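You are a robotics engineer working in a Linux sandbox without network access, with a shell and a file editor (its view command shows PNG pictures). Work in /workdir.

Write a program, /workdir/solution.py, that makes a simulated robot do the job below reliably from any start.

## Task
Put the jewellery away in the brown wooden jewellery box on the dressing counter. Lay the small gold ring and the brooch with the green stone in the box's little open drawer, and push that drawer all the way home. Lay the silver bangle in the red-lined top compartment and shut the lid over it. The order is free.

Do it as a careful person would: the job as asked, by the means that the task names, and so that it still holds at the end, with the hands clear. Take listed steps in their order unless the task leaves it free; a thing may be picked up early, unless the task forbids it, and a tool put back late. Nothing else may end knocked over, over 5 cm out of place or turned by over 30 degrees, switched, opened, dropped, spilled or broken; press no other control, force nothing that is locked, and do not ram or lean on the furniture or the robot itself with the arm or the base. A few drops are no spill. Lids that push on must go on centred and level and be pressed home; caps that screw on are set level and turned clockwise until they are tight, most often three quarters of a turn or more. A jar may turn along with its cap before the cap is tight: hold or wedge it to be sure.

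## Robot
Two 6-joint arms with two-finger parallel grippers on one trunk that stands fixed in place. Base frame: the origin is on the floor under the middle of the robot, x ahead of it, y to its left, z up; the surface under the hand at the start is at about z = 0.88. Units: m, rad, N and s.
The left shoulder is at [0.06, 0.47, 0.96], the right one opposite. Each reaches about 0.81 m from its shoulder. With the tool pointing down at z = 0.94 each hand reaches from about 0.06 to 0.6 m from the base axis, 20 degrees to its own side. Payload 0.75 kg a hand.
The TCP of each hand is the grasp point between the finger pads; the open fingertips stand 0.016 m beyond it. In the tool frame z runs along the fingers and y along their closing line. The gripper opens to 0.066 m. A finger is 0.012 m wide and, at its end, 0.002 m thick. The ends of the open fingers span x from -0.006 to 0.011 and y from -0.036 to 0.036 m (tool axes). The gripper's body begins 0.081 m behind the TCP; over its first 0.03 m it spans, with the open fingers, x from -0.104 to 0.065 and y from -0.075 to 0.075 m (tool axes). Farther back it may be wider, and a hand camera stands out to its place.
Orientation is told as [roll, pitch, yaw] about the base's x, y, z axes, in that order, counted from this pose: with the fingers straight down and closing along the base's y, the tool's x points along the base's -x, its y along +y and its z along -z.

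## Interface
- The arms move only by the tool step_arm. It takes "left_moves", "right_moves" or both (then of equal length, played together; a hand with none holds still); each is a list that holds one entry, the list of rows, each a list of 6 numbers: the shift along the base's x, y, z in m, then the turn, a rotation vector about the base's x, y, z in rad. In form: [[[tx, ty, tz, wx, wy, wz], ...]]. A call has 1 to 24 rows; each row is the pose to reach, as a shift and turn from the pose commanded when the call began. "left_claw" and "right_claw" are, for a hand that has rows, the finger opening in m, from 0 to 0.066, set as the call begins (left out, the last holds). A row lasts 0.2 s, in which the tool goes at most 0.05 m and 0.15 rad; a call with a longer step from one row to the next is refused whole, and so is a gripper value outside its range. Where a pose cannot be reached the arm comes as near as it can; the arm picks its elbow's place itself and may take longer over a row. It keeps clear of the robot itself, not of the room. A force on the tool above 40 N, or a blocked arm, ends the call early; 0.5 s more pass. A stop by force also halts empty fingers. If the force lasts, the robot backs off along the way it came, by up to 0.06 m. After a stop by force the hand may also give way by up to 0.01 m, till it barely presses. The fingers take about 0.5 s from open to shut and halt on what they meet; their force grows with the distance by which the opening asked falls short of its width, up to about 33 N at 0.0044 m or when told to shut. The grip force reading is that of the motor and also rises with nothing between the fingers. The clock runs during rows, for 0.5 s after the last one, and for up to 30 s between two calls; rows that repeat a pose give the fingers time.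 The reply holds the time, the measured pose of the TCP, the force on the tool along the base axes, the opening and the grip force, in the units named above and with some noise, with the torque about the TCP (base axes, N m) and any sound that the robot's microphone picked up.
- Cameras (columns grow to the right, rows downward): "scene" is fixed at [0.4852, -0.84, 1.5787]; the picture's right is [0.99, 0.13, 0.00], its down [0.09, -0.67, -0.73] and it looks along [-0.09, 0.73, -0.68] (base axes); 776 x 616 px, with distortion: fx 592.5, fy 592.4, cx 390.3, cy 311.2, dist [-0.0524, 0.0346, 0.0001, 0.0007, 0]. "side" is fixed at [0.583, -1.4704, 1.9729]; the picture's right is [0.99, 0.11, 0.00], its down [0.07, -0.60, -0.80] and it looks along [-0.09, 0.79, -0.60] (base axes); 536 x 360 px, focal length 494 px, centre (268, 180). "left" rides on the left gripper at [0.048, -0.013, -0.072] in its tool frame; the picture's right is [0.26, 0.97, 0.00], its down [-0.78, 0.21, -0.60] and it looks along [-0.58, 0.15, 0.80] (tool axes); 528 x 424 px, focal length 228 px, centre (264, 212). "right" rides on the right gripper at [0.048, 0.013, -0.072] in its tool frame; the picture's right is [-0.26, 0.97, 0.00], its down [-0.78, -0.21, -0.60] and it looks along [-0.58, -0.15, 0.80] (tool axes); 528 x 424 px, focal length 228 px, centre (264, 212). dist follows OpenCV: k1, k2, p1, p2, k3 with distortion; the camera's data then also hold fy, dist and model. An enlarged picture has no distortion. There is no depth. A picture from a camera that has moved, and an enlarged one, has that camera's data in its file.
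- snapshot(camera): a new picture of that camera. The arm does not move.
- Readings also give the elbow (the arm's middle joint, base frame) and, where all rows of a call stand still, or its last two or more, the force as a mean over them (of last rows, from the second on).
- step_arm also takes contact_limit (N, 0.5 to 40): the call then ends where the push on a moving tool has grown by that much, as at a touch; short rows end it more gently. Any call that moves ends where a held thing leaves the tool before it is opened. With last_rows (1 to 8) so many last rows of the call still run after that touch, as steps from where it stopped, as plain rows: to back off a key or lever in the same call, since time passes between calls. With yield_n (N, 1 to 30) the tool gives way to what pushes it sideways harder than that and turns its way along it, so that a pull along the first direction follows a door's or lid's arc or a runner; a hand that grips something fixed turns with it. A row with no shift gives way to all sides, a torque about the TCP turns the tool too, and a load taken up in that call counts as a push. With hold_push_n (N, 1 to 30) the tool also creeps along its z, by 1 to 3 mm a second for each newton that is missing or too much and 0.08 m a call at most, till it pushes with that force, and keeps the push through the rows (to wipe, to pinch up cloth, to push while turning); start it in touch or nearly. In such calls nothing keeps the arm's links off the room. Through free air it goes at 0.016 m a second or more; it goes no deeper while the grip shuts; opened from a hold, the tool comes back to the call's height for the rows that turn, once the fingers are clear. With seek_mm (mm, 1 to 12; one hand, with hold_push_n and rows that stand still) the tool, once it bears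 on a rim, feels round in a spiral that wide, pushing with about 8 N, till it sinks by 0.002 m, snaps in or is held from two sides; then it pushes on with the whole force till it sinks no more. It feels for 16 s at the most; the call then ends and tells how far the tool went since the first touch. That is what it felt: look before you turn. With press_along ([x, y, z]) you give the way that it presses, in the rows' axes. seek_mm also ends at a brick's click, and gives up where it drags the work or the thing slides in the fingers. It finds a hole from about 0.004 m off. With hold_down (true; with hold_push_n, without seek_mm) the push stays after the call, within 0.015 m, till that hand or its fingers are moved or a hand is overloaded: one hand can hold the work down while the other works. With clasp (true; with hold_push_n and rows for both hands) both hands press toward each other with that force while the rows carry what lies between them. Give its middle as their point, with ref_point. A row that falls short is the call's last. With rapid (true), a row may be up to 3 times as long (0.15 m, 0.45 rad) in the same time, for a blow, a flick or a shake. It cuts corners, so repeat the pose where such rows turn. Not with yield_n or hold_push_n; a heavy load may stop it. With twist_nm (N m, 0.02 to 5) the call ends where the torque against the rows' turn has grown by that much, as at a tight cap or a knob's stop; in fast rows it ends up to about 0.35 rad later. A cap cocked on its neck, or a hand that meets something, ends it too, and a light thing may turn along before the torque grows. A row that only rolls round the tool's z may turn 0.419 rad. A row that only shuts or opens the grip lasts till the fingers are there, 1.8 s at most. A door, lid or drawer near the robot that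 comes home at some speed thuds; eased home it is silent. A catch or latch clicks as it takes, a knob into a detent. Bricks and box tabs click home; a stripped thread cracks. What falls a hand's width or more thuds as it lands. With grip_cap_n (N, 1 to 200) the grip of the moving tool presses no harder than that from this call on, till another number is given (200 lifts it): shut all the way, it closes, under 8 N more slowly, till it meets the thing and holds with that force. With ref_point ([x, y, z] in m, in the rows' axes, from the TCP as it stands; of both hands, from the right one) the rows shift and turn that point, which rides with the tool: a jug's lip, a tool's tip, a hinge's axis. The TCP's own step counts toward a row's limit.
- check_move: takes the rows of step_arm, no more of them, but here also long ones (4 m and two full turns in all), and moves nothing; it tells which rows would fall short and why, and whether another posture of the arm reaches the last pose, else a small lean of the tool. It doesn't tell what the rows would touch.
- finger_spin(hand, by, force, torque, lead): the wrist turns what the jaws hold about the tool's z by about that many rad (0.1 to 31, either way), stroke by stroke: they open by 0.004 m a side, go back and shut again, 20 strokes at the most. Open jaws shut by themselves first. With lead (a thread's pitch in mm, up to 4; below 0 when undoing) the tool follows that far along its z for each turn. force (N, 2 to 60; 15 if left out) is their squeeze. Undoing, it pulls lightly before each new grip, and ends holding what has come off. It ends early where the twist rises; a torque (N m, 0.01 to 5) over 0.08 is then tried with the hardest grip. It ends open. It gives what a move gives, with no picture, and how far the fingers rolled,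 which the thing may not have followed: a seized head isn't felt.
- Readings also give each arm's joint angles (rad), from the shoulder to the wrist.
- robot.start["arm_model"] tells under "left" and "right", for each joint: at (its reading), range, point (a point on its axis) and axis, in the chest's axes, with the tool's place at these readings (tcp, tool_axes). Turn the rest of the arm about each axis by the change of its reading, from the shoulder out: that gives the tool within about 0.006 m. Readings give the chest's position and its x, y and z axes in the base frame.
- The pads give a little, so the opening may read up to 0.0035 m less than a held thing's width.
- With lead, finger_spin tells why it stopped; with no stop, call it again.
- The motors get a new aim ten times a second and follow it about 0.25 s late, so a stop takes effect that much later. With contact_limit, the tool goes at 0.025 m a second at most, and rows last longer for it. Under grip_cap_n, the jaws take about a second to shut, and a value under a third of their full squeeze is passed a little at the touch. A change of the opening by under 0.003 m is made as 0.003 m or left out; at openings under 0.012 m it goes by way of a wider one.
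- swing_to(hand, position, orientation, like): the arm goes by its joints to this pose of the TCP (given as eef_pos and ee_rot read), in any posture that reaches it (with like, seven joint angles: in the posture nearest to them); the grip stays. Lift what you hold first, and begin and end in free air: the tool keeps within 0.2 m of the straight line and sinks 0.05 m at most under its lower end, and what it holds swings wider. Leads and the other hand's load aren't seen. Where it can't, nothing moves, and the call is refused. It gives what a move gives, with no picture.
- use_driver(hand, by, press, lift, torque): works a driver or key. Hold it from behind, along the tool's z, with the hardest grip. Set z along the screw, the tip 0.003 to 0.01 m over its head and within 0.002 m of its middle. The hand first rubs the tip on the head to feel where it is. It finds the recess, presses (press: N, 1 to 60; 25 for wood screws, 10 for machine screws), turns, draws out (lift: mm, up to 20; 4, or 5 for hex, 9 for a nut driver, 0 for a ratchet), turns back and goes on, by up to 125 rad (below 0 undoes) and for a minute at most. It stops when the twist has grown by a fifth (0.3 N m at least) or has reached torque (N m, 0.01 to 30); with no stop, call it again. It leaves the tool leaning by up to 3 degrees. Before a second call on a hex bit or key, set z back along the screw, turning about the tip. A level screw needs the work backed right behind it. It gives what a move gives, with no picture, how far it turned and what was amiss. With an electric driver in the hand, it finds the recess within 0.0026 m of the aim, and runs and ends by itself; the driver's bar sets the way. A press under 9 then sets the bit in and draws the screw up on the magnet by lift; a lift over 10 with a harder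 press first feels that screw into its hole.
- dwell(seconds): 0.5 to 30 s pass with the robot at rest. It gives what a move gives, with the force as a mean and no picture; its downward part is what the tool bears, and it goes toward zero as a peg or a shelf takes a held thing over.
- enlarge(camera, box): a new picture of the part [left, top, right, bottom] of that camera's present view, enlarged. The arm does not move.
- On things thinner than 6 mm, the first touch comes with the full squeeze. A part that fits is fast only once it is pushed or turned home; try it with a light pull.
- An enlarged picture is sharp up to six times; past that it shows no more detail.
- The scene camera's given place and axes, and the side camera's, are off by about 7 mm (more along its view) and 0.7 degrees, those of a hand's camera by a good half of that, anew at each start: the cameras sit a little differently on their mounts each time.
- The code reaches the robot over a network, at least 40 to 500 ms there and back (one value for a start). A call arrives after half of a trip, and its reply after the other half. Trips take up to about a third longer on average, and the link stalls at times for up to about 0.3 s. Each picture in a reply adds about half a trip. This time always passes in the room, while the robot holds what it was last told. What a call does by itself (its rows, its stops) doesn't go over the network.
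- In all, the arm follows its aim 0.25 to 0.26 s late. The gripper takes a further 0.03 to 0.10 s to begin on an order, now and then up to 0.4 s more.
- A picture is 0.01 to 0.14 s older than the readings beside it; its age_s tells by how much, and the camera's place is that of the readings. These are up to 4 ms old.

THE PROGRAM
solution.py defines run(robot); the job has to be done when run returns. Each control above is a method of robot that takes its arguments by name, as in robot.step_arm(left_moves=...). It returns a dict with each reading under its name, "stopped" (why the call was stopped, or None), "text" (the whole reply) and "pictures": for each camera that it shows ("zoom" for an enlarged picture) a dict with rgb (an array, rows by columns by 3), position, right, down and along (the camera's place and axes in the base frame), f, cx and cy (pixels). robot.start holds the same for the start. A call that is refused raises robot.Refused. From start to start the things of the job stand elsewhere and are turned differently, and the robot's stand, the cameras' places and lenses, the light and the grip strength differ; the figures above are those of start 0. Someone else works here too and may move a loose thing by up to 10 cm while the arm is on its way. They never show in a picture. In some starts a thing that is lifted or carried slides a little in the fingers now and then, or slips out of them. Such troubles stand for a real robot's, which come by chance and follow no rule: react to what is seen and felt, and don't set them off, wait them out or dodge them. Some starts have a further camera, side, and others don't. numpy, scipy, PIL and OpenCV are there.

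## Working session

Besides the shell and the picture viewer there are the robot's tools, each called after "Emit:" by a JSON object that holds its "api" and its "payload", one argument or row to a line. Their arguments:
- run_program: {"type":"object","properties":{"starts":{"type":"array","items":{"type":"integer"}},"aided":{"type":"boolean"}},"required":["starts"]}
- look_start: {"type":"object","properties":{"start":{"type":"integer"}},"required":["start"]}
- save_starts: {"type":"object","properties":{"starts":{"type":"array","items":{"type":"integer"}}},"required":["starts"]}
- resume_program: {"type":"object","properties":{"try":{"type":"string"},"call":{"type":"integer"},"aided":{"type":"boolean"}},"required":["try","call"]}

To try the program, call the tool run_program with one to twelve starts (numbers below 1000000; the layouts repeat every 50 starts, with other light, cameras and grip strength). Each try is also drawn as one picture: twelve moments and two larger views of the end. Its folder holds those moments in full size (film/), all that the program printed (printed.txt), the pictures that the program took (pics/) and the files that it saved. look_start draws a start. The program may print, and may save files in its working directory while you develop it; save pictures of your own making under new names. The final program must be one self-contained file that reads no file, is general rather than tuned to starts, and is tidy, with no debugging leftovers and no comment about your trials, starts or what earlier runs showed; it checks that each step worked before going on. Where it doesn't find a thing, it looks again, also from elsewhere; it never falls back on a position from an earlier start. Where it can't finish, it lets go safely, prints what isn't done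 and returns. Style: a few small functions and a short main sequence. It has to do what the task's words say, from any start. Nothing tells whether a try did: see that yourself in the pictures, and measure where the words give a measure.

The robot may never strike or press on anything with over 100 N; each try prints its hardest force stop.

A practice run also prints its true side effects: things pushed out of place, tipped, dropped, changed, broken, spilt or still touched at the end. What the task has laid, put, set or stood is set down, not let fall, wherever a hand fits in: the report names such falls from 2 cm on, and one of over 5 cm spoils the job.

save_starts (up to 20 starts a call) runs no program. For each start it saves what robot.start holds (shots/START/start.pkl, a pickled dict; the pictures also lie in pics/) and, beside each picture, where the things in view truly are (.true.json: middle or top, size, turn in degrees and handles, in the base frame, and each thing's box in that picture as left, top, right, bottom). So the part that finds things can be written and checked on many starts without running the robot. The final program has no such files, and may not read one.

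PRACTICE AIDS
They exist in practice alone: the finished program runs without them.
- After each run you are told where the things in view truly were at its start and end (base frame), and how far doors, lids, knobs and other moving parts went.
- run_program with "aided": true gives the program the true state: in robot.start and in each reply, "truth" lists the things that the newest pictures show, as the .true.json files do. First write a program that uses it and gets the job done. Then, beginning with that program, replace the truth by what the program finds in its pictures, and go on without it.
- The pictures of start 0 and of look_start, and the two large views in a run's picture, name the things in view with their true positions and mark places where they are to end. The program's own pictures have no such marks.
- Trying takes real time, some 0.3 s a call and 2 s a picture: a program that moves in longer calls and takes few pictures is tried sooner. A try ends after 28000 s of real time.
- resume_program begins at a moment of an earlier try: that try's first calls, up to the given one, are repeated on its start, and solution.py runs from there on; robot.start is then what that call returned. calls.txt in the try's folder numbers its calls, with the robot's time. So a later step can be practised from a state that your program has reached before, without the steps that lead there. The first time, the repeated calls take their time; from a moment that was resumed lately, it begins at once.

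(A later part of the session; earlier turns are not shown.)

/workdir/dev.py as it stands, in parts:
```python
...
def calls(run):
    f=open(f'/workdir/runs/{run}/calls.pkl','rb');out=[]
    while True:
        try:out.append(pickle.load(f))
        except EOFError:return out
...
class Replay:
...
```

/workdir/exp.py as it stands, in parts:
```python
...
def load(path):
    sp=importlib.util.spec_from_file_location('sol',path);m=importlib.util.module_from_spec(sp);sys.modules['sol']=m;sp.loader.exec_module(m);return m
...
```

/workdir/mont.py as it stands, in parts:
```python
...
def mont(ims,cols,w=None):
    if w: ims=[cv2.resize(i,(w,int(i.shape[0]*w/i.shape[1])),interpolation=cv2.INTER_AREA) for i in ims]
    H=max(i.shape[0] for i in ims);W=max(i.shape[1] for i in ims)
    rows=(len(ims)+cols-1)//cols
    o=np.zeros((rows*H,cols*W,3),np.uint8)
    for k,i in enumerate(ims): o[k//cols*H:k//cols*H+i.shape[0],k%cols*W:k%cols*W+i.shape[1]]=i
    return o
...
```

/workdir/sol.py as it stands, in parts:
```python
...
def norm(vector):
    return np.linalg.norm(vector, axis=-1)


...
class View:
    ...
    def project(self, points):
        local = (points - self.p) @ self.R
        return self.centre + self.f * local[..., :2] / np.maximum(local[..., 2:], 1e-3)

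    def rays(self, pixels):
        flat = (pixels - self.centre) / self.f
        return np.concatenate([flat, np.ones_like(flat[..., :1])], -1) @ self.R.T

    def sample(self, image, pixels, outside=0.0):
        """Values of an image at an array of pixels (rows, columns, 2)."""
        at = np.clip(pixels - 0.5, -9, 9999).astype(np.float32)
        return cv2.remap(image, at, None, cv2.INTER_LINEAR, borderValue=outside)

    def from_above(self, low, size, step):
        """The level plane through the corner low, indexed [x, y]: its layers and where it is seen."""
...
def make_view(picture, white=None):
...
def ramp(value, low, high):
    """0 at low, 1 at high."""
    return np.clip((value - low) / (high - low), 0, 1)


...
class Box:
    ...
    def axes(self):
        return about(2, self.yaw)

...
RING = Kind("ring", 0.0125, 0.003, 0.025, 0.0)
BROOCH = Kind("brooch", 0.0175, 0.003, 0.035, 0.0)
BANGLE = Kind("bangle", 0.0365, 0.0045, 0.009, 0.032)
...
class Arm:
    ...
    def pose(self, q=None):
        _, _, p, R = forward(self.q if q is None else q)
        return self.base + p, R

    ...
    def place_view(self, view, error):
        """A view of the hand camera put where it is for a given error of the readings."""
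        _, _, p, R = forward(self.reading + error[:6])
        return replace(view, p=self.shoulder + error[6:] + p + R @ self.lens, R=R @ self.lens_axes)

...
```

```bash
cd /workdir; awk '$1>=221 && $1<=262' runs/009_start22/trace.txt | grep ' mv ' | cut -c1-150; grep -v '^ *$' runs/009_start22/calls.txt | sed -n '222,230p' | cut -c1-160
```

```text
223 356.4     mv l 4 tip [ 300.9  165.1 1087.3] e [-1.1  0.6  0.1] F [ 16. -12.   7.] tq -0.3 bend 1.10
224 357.4     mv l 1 tip [ 294.6  160.3 1074.9] e [-1.1 -0.3  0.7] F [ 16. -12.   7.] tq -0.2 bend 1.16
225 358.3     mv l 1 tip [ 281.7  152.8 1049.5] e [-1.2  0.1  1.3] F [ 15. -12.   6.] tq -0.2 bend 1.27
226 363.1     mv l 12 tip [349.4 194.1 965.6] e [-0.1  0.5 -0.7] F [ 3. -3.  7.] tq 2.1 bend 1.34
227 366.5     mv l 1 tip [361.6 201.1 964.6] e [ 0.1  0.2 -1.7] F [-16.   8.  -5.] tq -1.1 bend 1.31
228 367.7     mv l 1 tip [363.4 202.  996. ] e [ 1.8  0.9 -3.6] F [-1. -1. -9.] tq -3.1 bend 1.23
230 371.6     mv l 4 tip [ 380.   213.5 1072.6] e [ 0.7 -1.8 -1.8] F [  0.   1. -10.] tq -3.5 bend 0.95
232 378.4     mv l 4 tip [ 194.9  627.2 1133.4] e [-1.2 -3.   3.7] F [ 6.  6. 10.] tq -0.0 bend 1.60
235 391.1     mv r 4 tip [342.1 155.5 998.6] e [0.9 2.1 2.3] F [ -8. -21.  -2.] tq -0.9 bend 0.81
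236 392.1     mv r 1 tip [340.1 155.4 971.8] e [-1.2  2.   0.5] F [-0.  4.  6.] tq 4.0 bend 0.88
237 392.9     mv r 1 tip [342.  154.5 969.4] e [0.8 1.1 1.1] F [1. 2. 6.] tq 3.6 bend 0.88
238 393.6     mv r 1 tip [341.9 153.3 966. ] e [ 0.6 -0.1  0.7] F [1. 4. 7.] tq 4.2 bend 0.90
239 394.4     mv r 1 tip [341.9 154.  964.2] e [0.6 0.6 1.9] F [1. 4. 7.] tq 4.5 bend 0.90
240 395.2     mv r 1 tip [342.3 155.2 964.3] e [1.  1.9 4.9] F [ 4. 11.  9.] tq 5.6 bend 0.90
241 396.0     mv r 1 tip [342.7 155.4 964.3] e [1.5 2.  6. ] F [2. 9. 9.] tq 5.8 bend 0.90
244 403.7     mv l 4 tip [440.9 219.8 944.3] e [-0.8 -1.  -1.7] F [-19.   8.  -3.] tq -1.5 bend 1.00
246 405.2     mv l 1 tip [440.7 218.9 920.9] e [-0.8 -1.8 -0.1] F [ 4. -2.  7.] tq 2.7 bend 1.05
247 406.2     mv l 1 tip [441.8 221.3 900.7] e [ 0.3  0.5 -0.3] F [ 4. -2.  6.] tq 2.3 bend 1.08
248 409.2     mv l 7 tip [396.3 196.7 898.1] e [ 5.9  7.3 -2.9] F [23. -6. -2.] tq -0.3 bend 1.26
249 410.0     mv l 1 tip [395.4 197.1 898.3] e [ 3.4  6.6 -2.7] F [ 5.  2. -6.] tq -1.9 bend 1.26
250 410.8     mv l 1 tip [395.5 194.3 900.5] e [ 3.5  3.9 -0.5] F [ 4.  4. -7.] tq -3.0 bend 1.26
251 411.6     mv l 1 tip [394.9 191.8 901.2] e [2.8 1.4 0.2] F [ 9.  2. -5.] tq -1.9 bend 1.26
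252 412.4     mv l 1 tip [393.8 191.5 901.2] e [1.8 1.1 0.2] F [20. -5. -2.] tq 0.5 bend 1.26
253 413.2     mv l 1 tip [389.4 190.2 899.4] e [-0.1  1.3 -1.6] F [22. -7. -2.] tq -0.2 bend 1.27
254 414.0     mv l 1 tip [387.2 188.1 899. ] e [ 0.2  0.8 -2. ] F [22. -6. -2.] tq -0.1 bend 1.27
255 414.8     mv l 1 tip [384.6 187.3 898.8] e [ 0.2  1.6 -2.2] F [22. -5. -2.] tq -0.2 bend 1.28
256 415.6     mv l 1 tip [383.6 186.3 898.9] e [ 1.8  2.1 -2.1] F [22. -6. -1.] tq 0.3 bend 1.29
257 416.3     mv l 1 tip [378.8 183.7 899.5] e [-0.4  1.2 -1.5] F [22. -6. -1.] tq 0.5 bend 1.30
258 417.1     mv l 1 tip [376.  181.7 899.7] e [-0.7  0.7 -1.3] F [22. -7. -1.] tq 0.2 bend 1.31
259 417.9     mv l 1 tip [374.2 179.5 899.6] e [ 0.1  0.  -1.4] F [22. -6. -3.] tq -0.4 bend 1.31
260 418.7     mv l 1 tip [372.2 177.3 899.9] e [ 0.6 -0.5 -1.1] F [22. -6. -2.] tq -0.1 bend 1.31
261 419.5     mv l 1 tip [369.1 176.5 900.5] e [ 0.   0.2 -0.5] F [22. -6. -2.] tq -0.1 bend 1.33
262 420.9     mv r 1 tip [344.5 154.9 993.4] e [ 1.8 -0.4 -5.9] F [ 0.  0. -8.] tq -5.3 bend 0.82
222 353.2 s step_arm
223 356.4 s step_arm
224 357.4 s step_arm
225 358.3 s step_arm
226 363.1 s step_arm
227 366.5 s step_arm
228 367.7 s step_arm
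229 368.9 s step_arm
230 371.6 s step_arm
```

View /workdir/runs/009_start22/film.png

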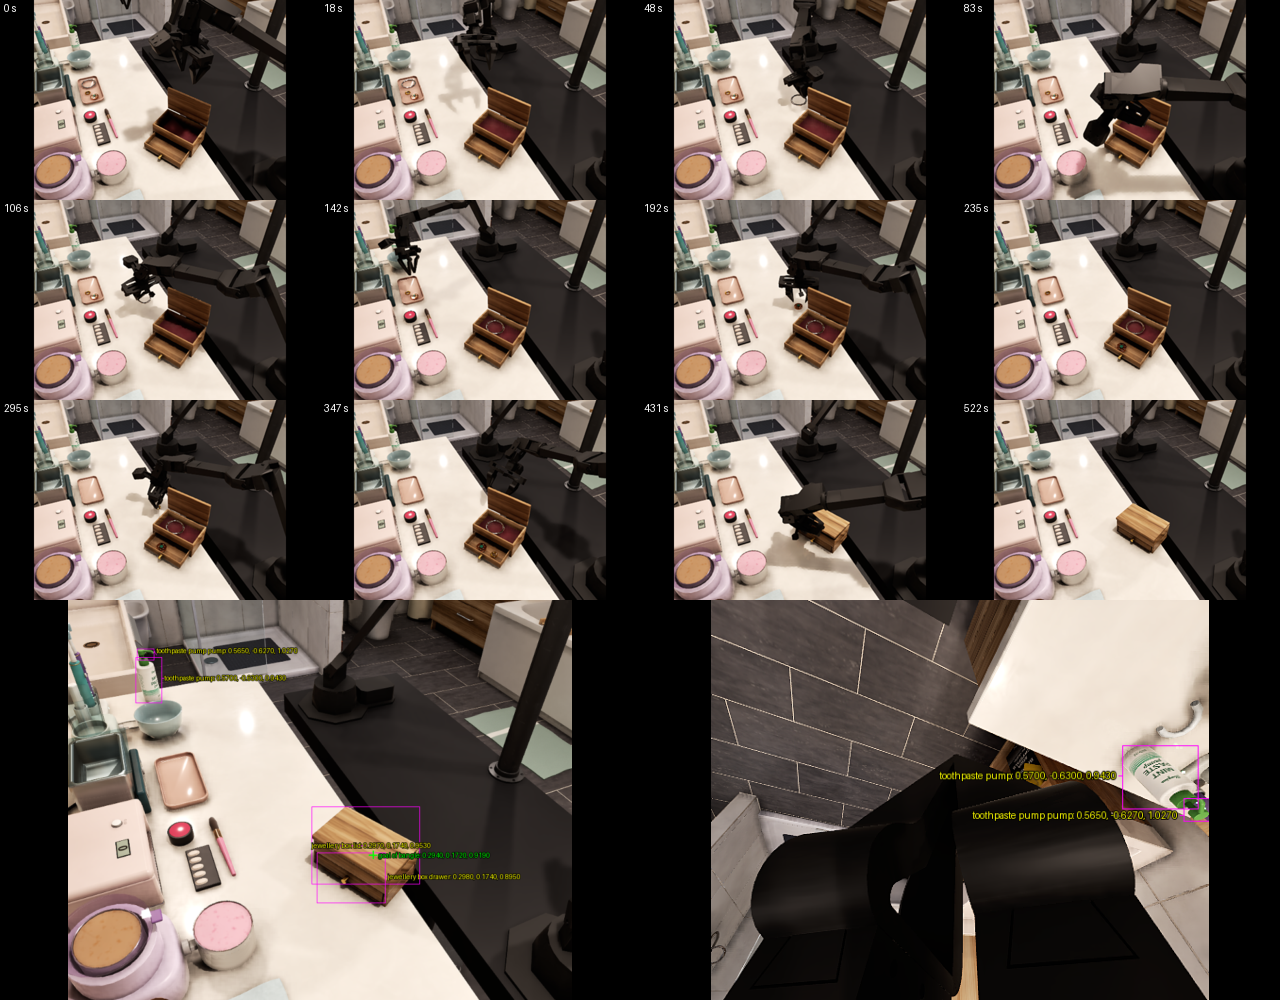

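```bash
cd /workdir; cat m.py mont.py | head -40; python - <<'E'
import dev,numpy as np
c=dev.calls('009_start14')
for i,(n,k,o) in enumerate(c):
    if n=='snapshot' and i>10:
        p=o['pictures'][k['camera']]
        print(i,k,{a:(np.round(b,3) if a!='rgb' else b.shape) for a,b in p.items() if a not in('dist','model','camera','name','file') and not isinstance(b,str)},list(o.keys()))
        print([t for t in o['truth'] if t['name'] in('ring','bangle')]);break
E
cat runs/009_start14/pics/011_right.json; ls runs/009_start14/pics/*true* 2>/dev/null | head -3
```

```text
import sys,cv2
from mont import mont
# m.py out cols width files...
ims=[cv2.imread(f) for f in sys.argv[4:]]
w=int(sys.argv[3])
cv2.imwrite(sys.argv[1],mont(ims,int(sys.argv[2]),w or None))
import pickle,cv2,numpy as np,sys
def mont(ims,cols,w=None):
    if w: ims=[cv2.resize(i,(w,int(i.shape[0]*w/i.shape[1])),interpolation=cv2.INTER_AREA) for i in ims]
    H=max(i.shape[0] for i in ims);W=max(i.shape[1] for i in ims)
    rows=(len(ims)+cols-1)//cols
    o=np.zeros((rows*H,cols*W,3),np.uint8)
    for k,i in enumerate(ims): o[k//cols*H:k//cols*H+i.shape[0],k%cols*W:k%cols*W+i.shape[1]]=i
    return o
if __name__=='__main__':
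    cam=sys.argv[1]; ss=[int(x) for x in sys.argv[3:]]
    ims=[]
    for s in ss:
        d=pickle.load(open(f'shots/{s}/start.pkl','rb'))
        i=d['pictures'][cam]['rgb'][:,:,::-1].copy()
        cv2.putText(i,str(s),(10,40),0,1.3,(0,0,255),3); ims.append(i)
    cv2.imwrite(sys.argv[2],mont(ims,3,640))
12 {'camera': 'right'} {'position': array([ 0.476, -0.318,  1.074]), 'right': array([0.661, 0.714, 0.233]), 'down': array([ 0.586, -0.684,  0.433]), 'along': array([ 0.469, -0.149, -0.871]), 'f': np.float64(228.4), 'cx': np.float64(264.0), 'cy': np.float64(212.0), 'age_s': np.float64(0.04), 'rgb': (424, 528, 3)} ['stopped', 'text', 'taken', 'truth', 'pictures']
[{'name': 'ring', 'centre': [0.525, -0.295, 0.887], 'size': [0.025, 0.025, 0.006], 'yaw': 180.0, 'tilt': 0, 'foot_top_z': [0.884, 0.89]}, {'name': 'bangle', 'centre': [0.51, -0.36, 0.888], 'size': [0.073, 0.074, 0.011], 'yaw': -180.0, 'tilt': 0, 'foot_top_z': [0.882, 0.894]}]
{"position": [0.28, -0.0707, 1.1686], "right": [0.2558, 0.9421, 0.2172], "down": [0.8445, -0.3271, 0.4241], "along": [0.4705, 0.0749, -0.8792], "f": 228.4, "cx": 264.0, "cy": 212.0, "age_s": 0.044}
```

```bash
cd /workdir; cat > ds.py <<'E'
"""dataset of hand views from logged runs: (run, call, raw picture, placed view, truth, box, load, tag)"""
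import sys,pickle,numpy as np,dev,exp,os,cv2
def extract(run):
    sol=exp.load(f'/workdir/runs/{run}/sol_used.py');r=dev.Replay(run);out=[];J=[]
    init=sol.Job.__init__
    def i2(s,*a): init(s,*a);J.append(s)
    sol.Job.__init__=i2
    look=sol.Arm.look
    def note(e,a,v):
        e.update(p=v.p,R=v.R,tip=a.pose(),lens=a.lens,lens_axes=a.lens_axes)
    def l2(a,*x,**k):
        v=look(a,*x,**k);o=r.c[r.n][2]
        import inspect
        names=[f.function for f in inspect.stack()[1:7]]
        e=dict(run=run,n=r.n,arm=a.name,pic=list(o['pictures'].values())[0],white=a.white,clear=v.clear>0.5,truth={k:dict(t) for k,t in r.truth.items() if k in('ring','bangle','brooch','jewellery box')},fresh=[t['name'] for t in o.get('truth') or []],
          box=J[0].room.box.state,opening=a.opening,load=a.load and (a.load.kind.name,a.load.middle.copy(),a.load.axes.copy()),by=names)
        note(e,a,v);out.append(e);return v
    sol.Arm.look=l2
    sb=sol.Arm.see_box
    def s2(a,v,*x,**k):
        b=sb(a,v,*x,**k);note(out[-1],a,a.place_view(v,a.error));out[-1]['box']=b.state;return b
    sol.Arm.see_box=s2
    try: sol.run(r)
    except dev.End as e: print('end',e)
    return out
if __name__=='__main__':
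    os.makedirs('data',exist_ok=True)
    for run in sys.argv[1:]:
        d=extract(run);print(run,len(d));pickle.dump(d,open(f'data/{run}.pkl','wb'))
E
(timeout 560 python ds.py 009_start0 007_start0 > o1.txt 2>&1 &) ; timeout 560 python ds.py 009_start14 009_start22 007_start7 007_start14 2>&1 | tail -20; sleep 5; cat o1.txt | tail
```

```text
  File "/workdir/runs/007_start7/sol_used.py", line 1113, in run
    job.stow(kind)
    ~~~~~~~~^^^^^^
  File "/workdir/runs/007_start7/sol_used.py", line 1082, in stow
    self.use(arm)
    ~~~~~~~~^^^^^
  File "/workdir/runs/007_start7/sol_used.py", line 1059, in use
    self.inspect_box(arm)
    ~~~~~~~~~~~~~~~~^^^^^
  File "/workdir/runs/007_start7/sol_used.py", line 1053, in inspect_box
    return arm.see_box(box)
           ~~~~~~~~~~~^^^^^
  File "/workdir/ds.py", line 21, in s2
    b=sb(a,v,*x,**k);note(out[-1],a,a.place_view(v,a.error));out[-1]['box']=b.state;return b
  File "/workdir/runs/007_start7/sol_used.py", line 638, in see_box
    view = self.look()
  File "/workdir/ds.py", line 16, in l2
    box=J[0].room.box.state,opening=a.opening,load=a.load and (a.load.kind.name,a.load.middle.copy(),a.load.axes.copy()),by=names)
        ^^^^^^^^^^^^^^^^^^^
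AttributeError: 'Box' object has no attribute 'state'
    return arm.see_box(box)
           ~~~~~~~~~~~^^^^^
  File "/workdir/ds.py", line 21, in s2
    b=sb(a,v,*x,**k);note(out[-1],a,a.place_view(v,a.error));out[-1]['box']=b.state;return b
  File "/workdir/runs/007_start0/sol_used.py", line 638, in see_box
    view = self.look()
  File "/workdir/ds.py", line 16, in l2
    box=J[0].room.box.state,opening=a.opening,load=a.load and (a.load.kind.name,a.load.middle.copy(),a.load.axes.copy()),by=names)
        ^^^^^^^^^^^^^^^^^^^
AttributeError: 'Box' object has no attribute 'state'
```

```bash
cd /workdir; ls -la data; cat > dv.py <<'E'
import pickle,numpy as np,cv2,sys,glob
import sol
from dataclasses import replace
from mont import mont
K={'ring':sol.RING,'brooch':sol.BROOCH,'bangle':sol.BANGLE}
def entries(runs=None):
    for f in sorted(glob.glob('data/*.pkl')):
        if runs and not any(r in f for r in runs): continue
        yield from pickle.load(open(f,'rb'))
def view_of(e):
    v=sol.make_view(e['pic'],e['white']);v.clear[:]=e['clear'];return replace(v,p=e['p'],R=e['R'])
def place(e,name):
    """truth in the program's frame (by the box's offset)"""
    T=e['truth'];b=T['jewellery box'];c=np.array(T[name]['centre']);
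    return c+np.r_[e['box'][:2]-b['centre'][:2],0]
def ortho(e,c,half=0.06,step=0.0005):
    v=view_of(e);rgb=e['pic']['rgb']
    xs=np.arange(-half,half,step);cells=c+np.stack(np.meshgrid(xs,xs,[0.],indexing='ij'),-1)[:,:,0]
    return v.sample(rgb,v.project(cells))[...,::-1].copy()
if __name__=='__main__':
    name=sys.argv[1];ims=[]
    for e in entries(sys.argv[3:]):
        if name not in e['fresh']: continue
        if e['run']=='009_start0' and e['n']>150: continue
        c=place(e,name);d=np.linalg.norm(c-e['p'])
        if d>float(sys.argv[2]): continue
        h={'bangle':0.06,'brooch':0.036,'ring':0.03}[name]
        im=ortho(e,c,h,h/90);cv2.putText(im,'%s:%d %.2f'%(e['run'][9:],e['n'],d),(2,12),0,0.42,(0,255,0),1);ims.append(im)
    print(len(ims));cv2.imwrite('v/o.png',mont(ims[:42],7))
E
python dv.py bangle 0.3
```

```text
total 134076
drwxr-xr-x  2 agent agent     4096 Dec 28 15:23 .
drwxr-xr-x 11 agent agent     4096 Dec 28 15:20 ..
-rw-r--r--  1 agent agent 72678707 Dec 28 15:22 009_start0.pkl
-rw-r--r--  1 agent agent 25124539 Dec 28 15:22 009_start14.pkl
-rw-r--r--  1 agent agent 39480800 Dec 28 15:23 009_start22.pkl
75
```

View /workdir/v/o.png

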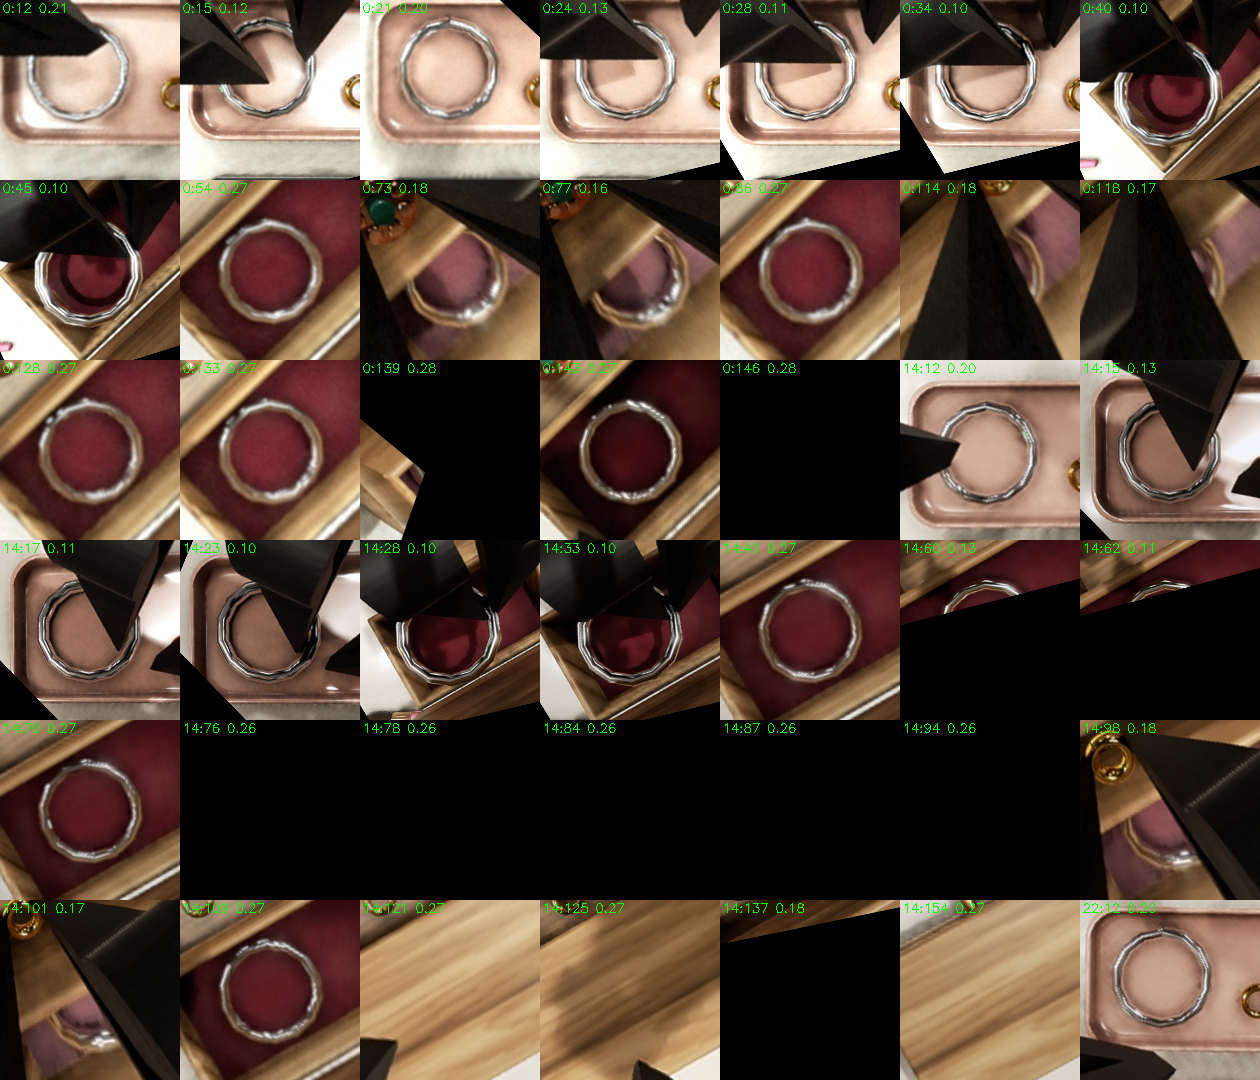

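```bash
cd /workdir; python - <<'E'
import dv,numpy as np,cv2
from mont import mont
for name in('ring','brooch'):
    ims=[]
    for e in dv.entries():
        if name not in e['fresh'] or (e['run']=='009_start0' and e['n']>150): continue
        c=dv.place(e,name);d=np.linalg.norm(c-e['p'])
        if d>0.33: continue
        h={'brooch':0.032,'ring':0.028}[name]
        im=dv.ortho(e,c,h,h/62)
        if (im.max(2)==0).mean()>0.5 or im.mean()<25: continue
        cv2.putText(im,'%s:%d %.2f'%(e['run'][9:],e['n'],d),(2,12),0,0.42,(0,255,0),1);ims.append(im)
    print(len(ims));cv2.imwrite(f'v/{name}.png',mont(ims[:70],10))
E
```

```text
67
59
```

View /workdir/v/ring.png

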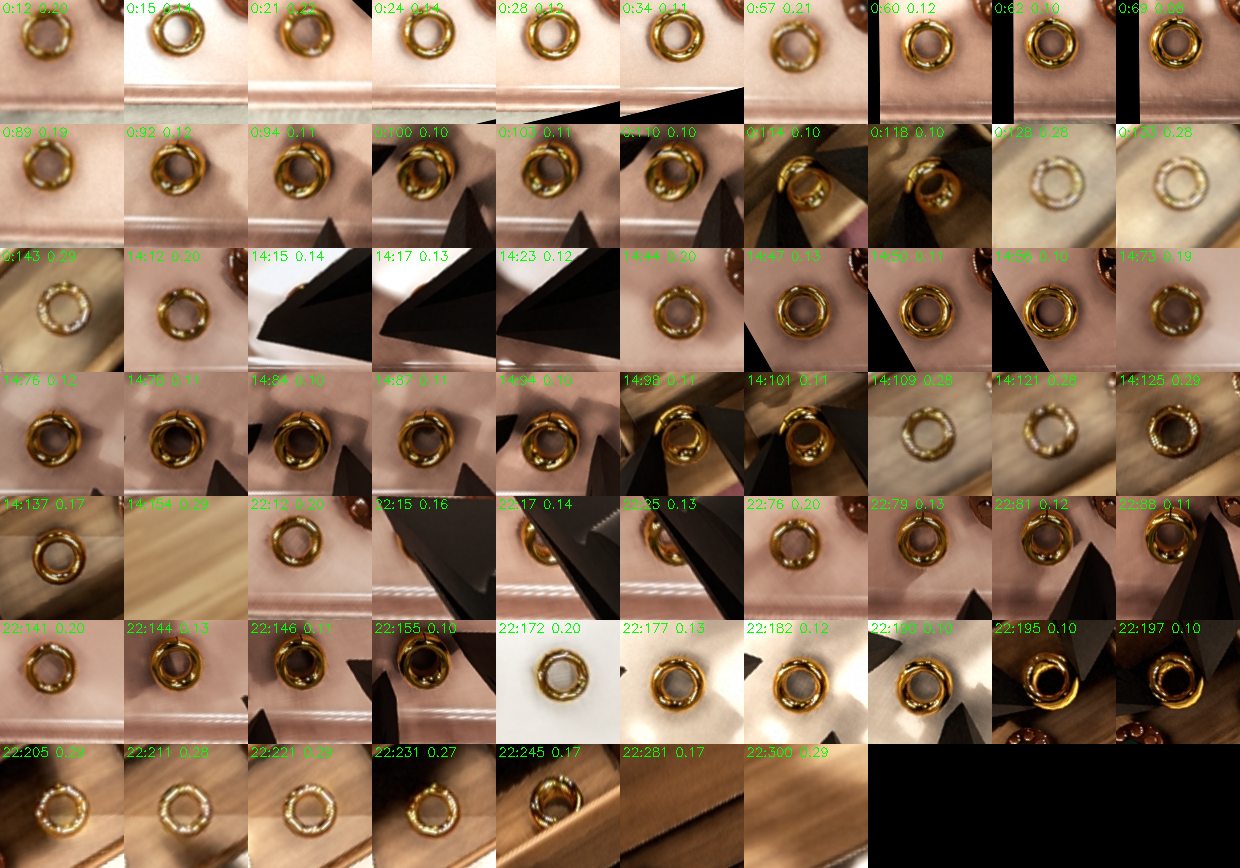

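View /workdir/v/brooch.png

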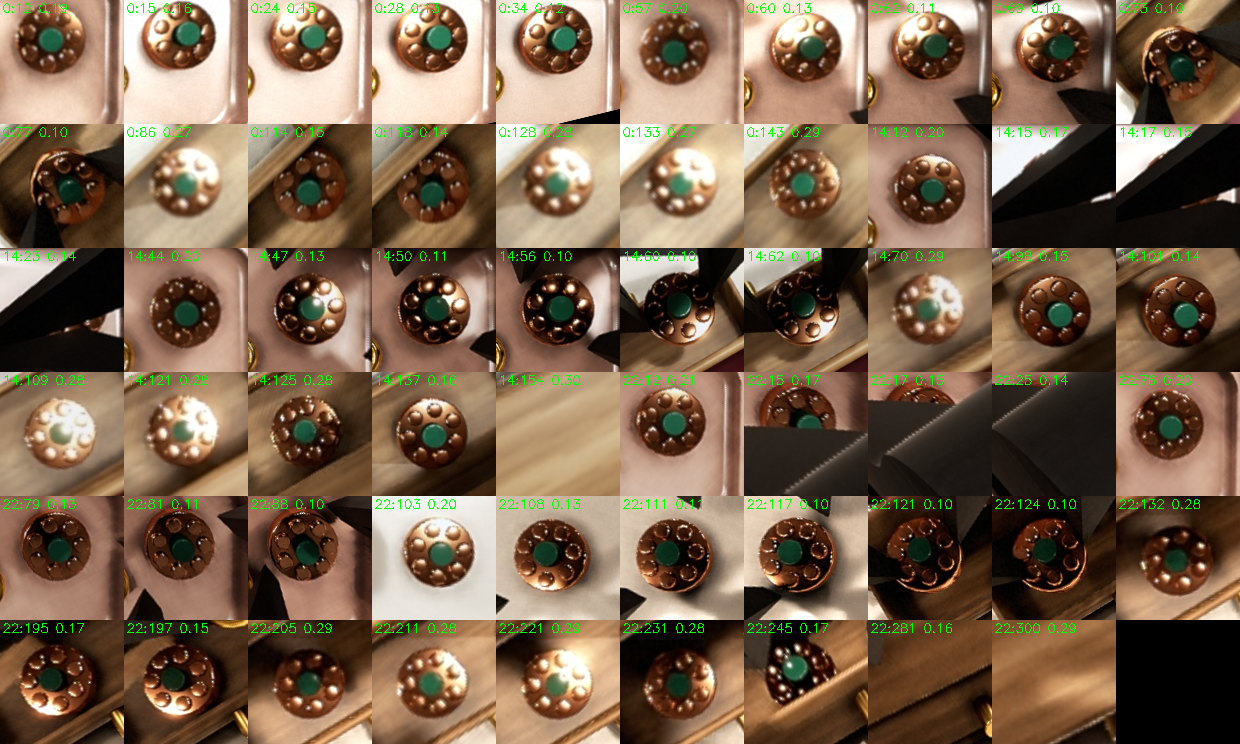

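```bash
cd /workdir; cat > det.py <<'E'
import numpy as np,cv2,sol
from scipy import ndimage,signal
from sol import ramp,norm,RING,BROOCH,BANGLE
FLOOR=0.02
def features(kind, layers, seen, step):
    layers = cv2.GaussianBlur(layers * np.float32([0.5, 1, 1]), (0, 0), 0.0006 / step)
    seen = ndimage.binary_erosion(seen, iterations=2)
    along, across = np.gradient(layers, step / 0.001, axis=(0, 1))
    slope = along + 1j * across
    grain = (slope ** 2).sum(2) / ((np.abs(slope) ** 2).sum(2) + FLOOR ** 2)
    count = int((kind.radius + 0.008) / step)
    xs = np.arange(-count, count + 1) * step * 1000
    offsets = xs[:, None] + 1j * xs
    def mean(image, inner, outer, phase=0):
        band = ramp(np.abs(np.abs(offsets) - (inner + outer) / 2), (outer - inner) / 2 + 0.5, (outer - inner) / 2 - 0.5)
        total = signal.fftconvolve(image * seen, band * np.exp(-1j * phase * np.angle(offsets)), "same").real
        return total / np.maximum(signal.fftconvolve(seen, band, "same"), 0.55 * band.sum())
    rnd = lambda a, b: mean(grain, a, b, 2)
    col = lambda a, b: np.dstack([mean(c, a, b) for c in np.moveaxis(layers, 2, 0)])
    return rnd, col
if __name__=='__main__':
    import dv,sys
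    name=sys.argv[1];kind=dv.K[name]
    radii={'ring':range(3,18),'brooch':range(3,22),'bangle':range(24,41)}[name]
    print(' '*14,' '.join('%3d'%r for r in radii))
    for e in dv.entries():
        if name not in e['fresh'] or (e['run']=='009_start0' and e['n']>150): continue
        c=dv.place(e,name);d=np.linalg.norm(c-e['p'])
        if d>0.33: continue
        v=dv.view_of(e);h=kind.radius+0.03
        L,seen=v.from_above(c-[h,h,0],(2*h,2*h),0.001)
        n=len(L)//2;k=int(kind.radius*1000)
        if seen[n-k:n+k,n-k:n+k].mean()<0.4: continue
        rnd,col=features(kind,L,seen,0.001)
        s=rnd(*{'ring':(6,13),'brooch':(15,18),'bangle':(28,36)}[name]);s[:12]=s[-12:]=s[:,:12]=s[:,-12:]=0
        i,j=np.unravel_index(s.argmax(),s.shape)
        print('%2s:%3d %.2f %3d %3d'%(e['run'][9:],e['n'],d,i-n,j-n),' '.join('%3d'%(100*rnd(r-.5,r+.5)[i,j]) for r in radii))
E
python det.py ring | awk 'NR==1||NR%3==0'; python det.py brooch | awk 'NR==1||NR%3==0'; python det.py bangle | awk 'NR==1||NR%2==0'
```

```text
                 3   4   5   6   7   8   9  10  11  12  13  14  15  16  17
 0: 15 0.14 -14  -3   9  21  68  89  72  48  32  33  71  93  92  61  30  19   8
 0: 28 0.12 -12  -2  32  53  85  95  81  42  26  35  66  93  96  83  56  38  19
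 0: 60 0.12  -7   0  32  34  59  89  72  44  33  40  70  90  92  78  62  47  28
 0: 89 0.19  -7  -6  55  60  49  40  32  36  45  54  54  65  64  62  57  50  40
 0:100 0.10 -10   0 -21   1  12  28  45  45  52  59  65  61  56  49  41  33  35
 0:114 0.10  -4  -4  -9   3  -1  -4  26  59  78  55  14   3  11  15  19  23  18
 0:133 0.28   1   0  34  37  28  37  38  41  32  38  52  49  42  36  34  21   6
14: 44 0.20   4  -1  25  49  50  50  49  49  57  67  56  57  55  59  57  49  38
14: 56 0.10   1  -1  70  80  90  92  88  53  43  51  56  88  96  91  78  67  48
14: 78 0.11   6  -5  13  24  28  24  28  38  59  73  67  62  59  48  50  51  49
14: 94 0.10   7  -5  -2 -11 -12   4  27  33  62  79  68  62  37  22  24  34  44
14:109 0.28   1  -2  34  50  56  57  60  45  35  27  48  61  52  45  31  10   0
14:137 0.17   0  -1  35  42  79  91  72  38  23  38  60  85  93  63  35  30  22
22: 76 0.20  -5  -5  40  56  68  69  49  22  19  35  59  79  84  62  40  30  26
22:141 0.20  -5  -5  46  64  77  78  62  30   6  24  60  82  88  70  49  41  37
22:155 0.10  -7  -3  -1   0  25  52  55  52  53  62  52  62  43  41  52  51  51
22:182 0.12   5  -3   7   3   2  16  28  43  72  77  70  55  54  52  54  47  34
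22:197 0.10   2   1  18  25  36  58  72  82  80  66  60  56  29  31  41  37  25
22:221 0.29   4   0 -10  17  42  51  53  67  64  63  65  58  61  41  17   2   2
22:281 0.17  27  -1  -2   5  -1   0  16  27  30  31  36  39  38  27  20  22  16
                 3   4   5   6   7   8   9  10  11  12  13  14  15  16  17  18  19  20  21
 0: 15 0.16 -13  -2   2  17  38  58  48  29  21   6   3  -5 -13 -10   4  56  87  89  79  53  32
 0: 34 0.12 -10  -7 -13 -35 -28 -11 -10  -4   4  11   5  17  26  35  48  60  58  49  36  20  14
 0: 62 0.11  -8   1   2  29  47  65  52  27   5  -7 -13 -15 -27 -19  -5  29  73  82  63  35  31
 0: 77 0.10   3   6  43  63  64  71  54  34  27  20   0 -12 -15  -3  31  41  42  36  23  28  42
 0:118 0.14   3   0  23  56  80  89  87  69  36   9 -14 -23 -14  -2  18  39  57  58  37  32  24
 0:143 0.29   1  -3  34  63  70  58  43  33  20  10  17  15  16  14  30  49  48  34  25  28  25
14: 47 0.13  -2   0  -5   4  12  25  44  48  20  -9 -22 -23 -21 -12  17  41  59  60  56  50  44
14: 60 0.10 -12   3  19  23  17   9  -8 -24 -16 -19 -20 -14 -13  -4  18  43  46  24   2  -7 -12
14: 98 0.15   2   2  30  42  73  90  92  74  33   0 -16 -19 -20  -9  12  47  70  70  59  43  40
14:121 0.28  -2   1 -17 -20   4  23  25  13   4  -8 -22 -34 -12  25  51  62  56  51  45  34  27
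14:154 0.30 -35 -31  -5   3   8   1   1   8   7   3   3   6   4   4  16  25  22   6  -2  -7 -11
22: 79 0.13  -5  -2  37  66  87  89  85  63  26   2  -7  -9   2   4  23  57  78  81  63  56  59
22:103 0.20  -2   4  21  71  85  88  73  25 -10 -35 -33 -17  -6   0  17  42  62  74  65  46  34
22:117 0.10   6   0 -11   1   0 -12  11   8  -2   0   8   9  19  31  42  54  56  49  45  47  42
22:132 0.28  27 -24   1   4   1   5  12  13  10   7   9  16  24  34  44  53  59  53  46  42  43
22:205 0.29   1   1  11  56  84  82  62  40  18  -7 -37 -31 -10  11  27  41  66  74  61  38  13
22:231 0.28   2   2  -1   7  15  25  25  26  23  21  17   7   3   5  22  47  56  48  31  29  25
22:300 0.29  12   6  -2  -4   2   6  -2  -7  -2   2   8  10  13  17  23  25  23  17  11   6   5
                24  25  26  27  28  29  30  31  32  33  34  35  36  37  38  39  40
 0: 12 0.21 -13  -8  27  24  34  60  74  71  63  61  70  73  69  73  56  34  27  37  42
 0: 21 0.20 -13   0  46  39  60  77  76  68  65  69  70  79  78  59  30  24  31  28  25
 0: 28 0.11 -13  -3  62  61  51  55  74  79  57  59  70  78  82  85  61  41  41  42  41
 0: 40 0.10   2  -2  47  51  66  84  88  88  66  55  60  77  81  79  78  62  47  53  56
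 0: 54 0.27   3   2  58  71  81  81  78  83  87  87  86  85  80  82  79  72  60  48  39
 0: 77 0.16   6   6  34  25  27  37  42  39  38  42  41  49  51  47  27   2  -9  -7  -2
 0:128 0.27   4   3  56  59  59  59  77  85  88  87  85  80  75  73  70  63  52  44  38
 0:143 0.27   3   1  70  82  89  87  81  81  84  85  83  80  83  88  85  76  60  41  29
14: 15 0.13  -1   0  65  66  61  57  82  83  75  61  61  80  82  79  60  22  16  29  24
14: 23 0.10  -1   0  68  70  69  63  72  79  72  70  73  70  79  84  72  43  36  41  32
14: 33 0.10   1   0  51  58  61  84  90  79  72  69  70  81  83  88  89  69  44  34  28
14: 44 0.32  -9  13  31  33  36  39  41  55  66  70  63  56  48  41  39  28  14   8   1
14:109 0.27   4   2  53  58  63  69  74  80  84  88  90  88  80  77  73  67  57  47  36
14:125 0.27  31  50   5   1   2   2   5  13  16  14  14  18  20  19  17  12   8   8   9
22: 12 0.20  -6  -5  52  57  59  64  73  75  78  74  74  72  58  45  34  21  15  17  16
22: 17 0.12  -9   0  67  71  74  65  72  69  72  77  74  62  66  70  58  43  34  22  13
22: 40 0.20  -4   5  36  36  36  50  59  59  57  49  58  76  84  60  30   9  13  18  16
22: 50 0.12   1   1  52  59  56  28  50  71  65  62  68  75  61  65  70  50  32  25  30
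22: 61 0.10   0   1  53  64  72  82  83  80  63  61  71  73  67  70  70  60  49  48  47
22: 72 0.27   1   0  39  56  80  89  86  80  61  63  72  77  87  89  74  55  46  41  35
22:124 0.17 -10  -6  45  38  28  36  53  60  63  61  47  38  32  26  21  20  19  13   5
22:205 0.27   1   1  22  52  84  90  86  74  56  58  73  82  87  86  72  43  26  20  22
22:215 0.22 -53 -53  10  11   4   2   6  11  17  16  15  17  18  16  13  11   9   8   6
22:221 0.27   0   0  31  61  80  89  84  69  64  63  69  85  92  90  76  40   9   4  11
22:300 0.27  23  38  -6  -8  -9  -5   6  14  16  19  19  21  24  23  18  15  13  17  18
```

```bash
cd /workdir; cat t4.py | head -20; cat t6.py; python - <<'E'
import json
d=json.load(open('shots/3/pics/000_scene.true.json')) if __import__('os').path.exists('shots/3/pics/000_scene.true.json') else None
import os;print(os.listdir('shots/3'),os.listdir('shots/3/pics') if os.path.exists('shots/3/pics') else '')
print(str(d)[:600])
E
```

```text
import pickle,json,glob
from vis0 import *
from xlib import rz
from mont import mont
np.set_printoptions(precision=2,suppress=True,linewidth=170)
def load(s):
    d=pickle.load(open(f'shots/{s}/start.pkl','rb'));T={}
    for f in glob.glob(f'shots/{s}/pics/*.true.json'):
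        for t in json.load(open(f))['things']: T[t['name']]=t
    return d,T
if __name__=='__main__':
  ims=[]
  for s in range(40):
    d,T=load(s);c=d['pictures']['scene'];cam=Cam(c)
    K=np.array([[c['f'],0,c['cx']-.5],[0,c['fy'],c['cy']-.5],[0,0,1]]);cam.rgb=cv2.undistort(c['rgb'],K,c['dist'])
    ctr=np.array(T['ring']['centre'])+[-.015,-.02,0]
    y,x=np.meshgrid(np.arange(.11,-.11,-.001),np.arange(.08,-.08,-.001))
    uv=(cam.proj(ctr+np.dstack([x,y,0*x]))-.5).astype(np.float32)
    im=cv2.remap(cam.rgb,uv[...,0],uv[...,1],cv2.INTER_CUBIC)[:,:,::-1].copy();cv2.putText(im,str(s),(3,155),0,.5,(255,0,0),2);ims.append(im)
    if s%3 or 'jewel box' not in T: continue
from sol import *
from t4 import load
import time,sys
from mont import mont
np.set_printoptions(precision=2,suppress=True,linewidth=170)
R=[]
for s in range(40):
    d,T=load(s);out=[]
    v=make_view(d['pictures']['scene']);t=time.time()
    for k in(RING,BROOCH,BANGLE):
        f=spot_piece(v,k,np.array([.47,-.1,.887]),[.27,.55],.0015);tr=np.array(T[k.name]['centre'])
        ok=[x for x in f if norm(x[1]-tr)<.04 ];good=ok[0][0] if ok else 0
        bad=[x for x in f if not ok or x is not ok[0]][:1]
        out+=[k.name[:3],round(good,2),round(bad[0][0],2) if bad else 0,(bad[0][1]-tr)[:2] if bad else '','|']
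    print(s,*out,round(time.time()-t,1))
['start.pkl', 'pics'] ['000_scene.png', '000_left.json', '000_left.png', '000_side.true.json', '000_scene.json', '000_scene.true.json', '000_right.true.json', '000_right.png', '000_left.true.json', '000_side.json', '000_right.json', '000_side.png']
{'time_s': 0.0, 'things': [{'name': 'ring', 'centre': [0.575, -0.295, 0.887], 'size': [0.025, 0.025, 0.006], 'yaw': 180.0, 'tilt': 0, 'foot_top_z': [0.884, 0.89], 'box': [430, 493, 450, 512]}, {'name': 'jewel box drawer', 'top': [0.29, 0.099, 0.891], 'size': [0.136, 0.08], 'yaw': -33.0}, {'name': 'brooch', 'centre': [0.552, -0.257, 0.887], 'size': [0.036, 0.034, 0.006], 'yaw': -160.0, 'tilt': 0, 'foot_top_z': [0.884, 0.89], 'box': [427, 458, 454, 484]}, {'name': 'jewellery box drawer', 'centre': [0.29, 0.099, 0.895], 'handles': [[0.262, 0.055, 0.9]], 'moves': 'slides', 'axis': [-0.54, -0.84, 0
```

```bash
cd /workdir; cat > det.py <<'E'
import numpy as np,cv2,sol
from scipy import ndimage,signal
from sol import ramp,norm,RING,BROOCH,BANGLE
def likeness(kind, layers, seen, step, parts=False):
    layers = cv2.GaussianBlur(layers * np.float32([0.5, 1, 1]), (0, 0), 0.0006 / step)
    seen = ndimage.binary_erosion(seen, iterations=2).astype(np.float32)
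    along, across = np.gradient(layers, step / 0.001, axis=(0, 1))
    slope = along + 1j * across
    power = (np.abs(slope) ** 2).sum(2)
    grain = (slope ** 2).sum(2) / (power + 0.02 ** 2)
    count = int((kind.radius + 0.008) / step)
    xs = np.arange(-count, count + 1) * step * 1000
    offsets = xs[:, None] + 1j * xs
    def mean(image, inner, outer, phase=0):
        band = ramp(np.abs(np.abs(offsets) - (inner + outer) / 2), (outer - inner) / 2 + 0.5, (outer - inner) / 2 - 0.5)
        total = signal.fftconvolve(image * seen, band * np.exp(-1j * phase * np.angle(offsets)), "same").real
        return total / np.maximum(signal.fftconvolve(seen, band, "same"), 0.5 * band.sum())
    rnd = lambda a, b: mean(grain, a, b, 2)
    light, red, yellow = np.moveaxis(layers, 2, 0)
    busy = np.log(np.sqrt(power) + 0.015)
    if kind is RING:
        F = dict(outer=rnd(10.5, 13), inner=rnd(5, 7.5), yb=mean(yellow, 7, 12), dy=mean(yellow, 7, 12) - mean(yellow, 14.5, 18), dyi=mean(yellow, 7, 12) - mean(yellow, 0, 4),
                 rb=mean(red, 7, 12), rc=mean(red, 0, 4) - mean(red, 7, 12), busy=mean(busy, 6, 13) - mean(busy, 15.5, 20), busyi=mean(busy, 6, 13) - mean(busy, 0, 4))
        S = F['outer'] * 0.6 + F['inner'] * 0.4
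    elif kind is BROOCH:
        F = dict(outer=rnd(16, 18.5), inner=rnd(4, 8), rd=mean(red, 9, 16), yd=mean(yellow, 9, 16), green=mean(red, 9, 16) - mean(red, 0, 4.5), rc=mean(red, 0, 4.5), yc=mean(yellow, 0, 4.5),
                 busy=mean(busy, 8, 18) - mean(busy, 20.5, 25))
        S = F['outer'] * ramp(F['green'], -0.1, 0.2)
    else:
        d = lambda a, b: np.sqrt(sum((mean(c, *a) - mean(c, *b)) ** 2 for c in (light, red, yellow)))
        F = dict(outer=rnd(33, 36), inner=rnd(27.5, 31), sat=np.abs(mean(red, 29, 35)) + np.abs(mean(yellow, 29, 35)), io=d((12, 25), (39, 44)), busy=mean(busy, 28, 36) - mean(busy, 10, 24), busyo=mean(busy, 28, 36) - mean(busy, 39, 44))
        S = (F['outer'] + F['inner']) / 2
    return (S, F) if parts else S
def cands(view,kind,middle,reach,step=0.001,top=4):
    half = np.asarray(reach) + kind.radius + np.array([0.006, 0.006]);low = middle - np.r_[half, 0]
    S,F=likeness(kind,*view.from_above(low,2*half,step),step,True)
    pk=np.argwhere((S==ndimage.maximum_filter(S,int(0.02/step)))&(S>0.15));pk=sorted(pk,key=lambda c:-S[tuple(c)])[:top]
    return [(float(S[tuple(c)]),low+np.r_[c*step,0],{k:float(f[tuple(c)]) for k,f in F.items()}) for c in pk]
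if __name__=='__main__':
    import dv,sys,pickle
    from t4 import load
    rows=[]
    def add(tag,v,kind,cs,truth,tol):
        got=False
        for s,p,F in cs:
            ray=truth-v.p;at=v.p+ray*(p[2]-v.p[2])/ray[2]
            ok=norm(at-p)<tol and not got
            if ok and abs(p[2]-truth[2])>0.006 or (got and norm(at-p)<kind.radius): continue
            got|=ok;rows.append((tag,kind.name,ok,s,p,F,norm(p-v.p),at-p))
    if sys.argv[1]=='shots':
      for s in range(40):
        d,T=load(s)
        for cam in('scene','right','left'):
            v=sol.make_view(d['pictures'][cam])
            for k in(RING,BROOCH,BANGLE):
                if cam=='scene': cs=cands(v,k,np.array([.47,-.1,.887]),[.27,.55],.0015,8)
                else: cs=cands(v,k,np.r_[v.p[0]+.2,v.p[1],.887],[.2,.25],.001,5)
                add((cam,s),v,k,cs,np.array(T[k.name]['centre']),0.03 if k is not RING else 0.028)
    else:
      for e in dv.entries():
        if e['run']=='009_start0' and e['n']>150: continue
        v=dv.view_of(e);c=v.p+v.rays(np.array([264.,140.]))*1;ray=c-v.p;c=v.p+ray*(0.89-v.p[2])/ray[2]
        for name,k in dv.K.items():
            t=dv.place(e,name)
            add((e['run'][9:],e['n']),v,k,cands(v,k,np.r_[c[:2],t[2]],[.14,.14],.001,4),t,0.018)
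    pickle.dump(rows,open(f'data_{sys.argv[1]}.pk','wb'))
E
(time python det.py shots) 2>&1 | tail -4 & (time python det.py runs) 2>&1 | tail -4; wait
```

```text
real	1m34.287s
user	1m13.454s
sys	0m19.482s

real	3m23.619s
user	2m49.637s
sys	0m33.151s
```

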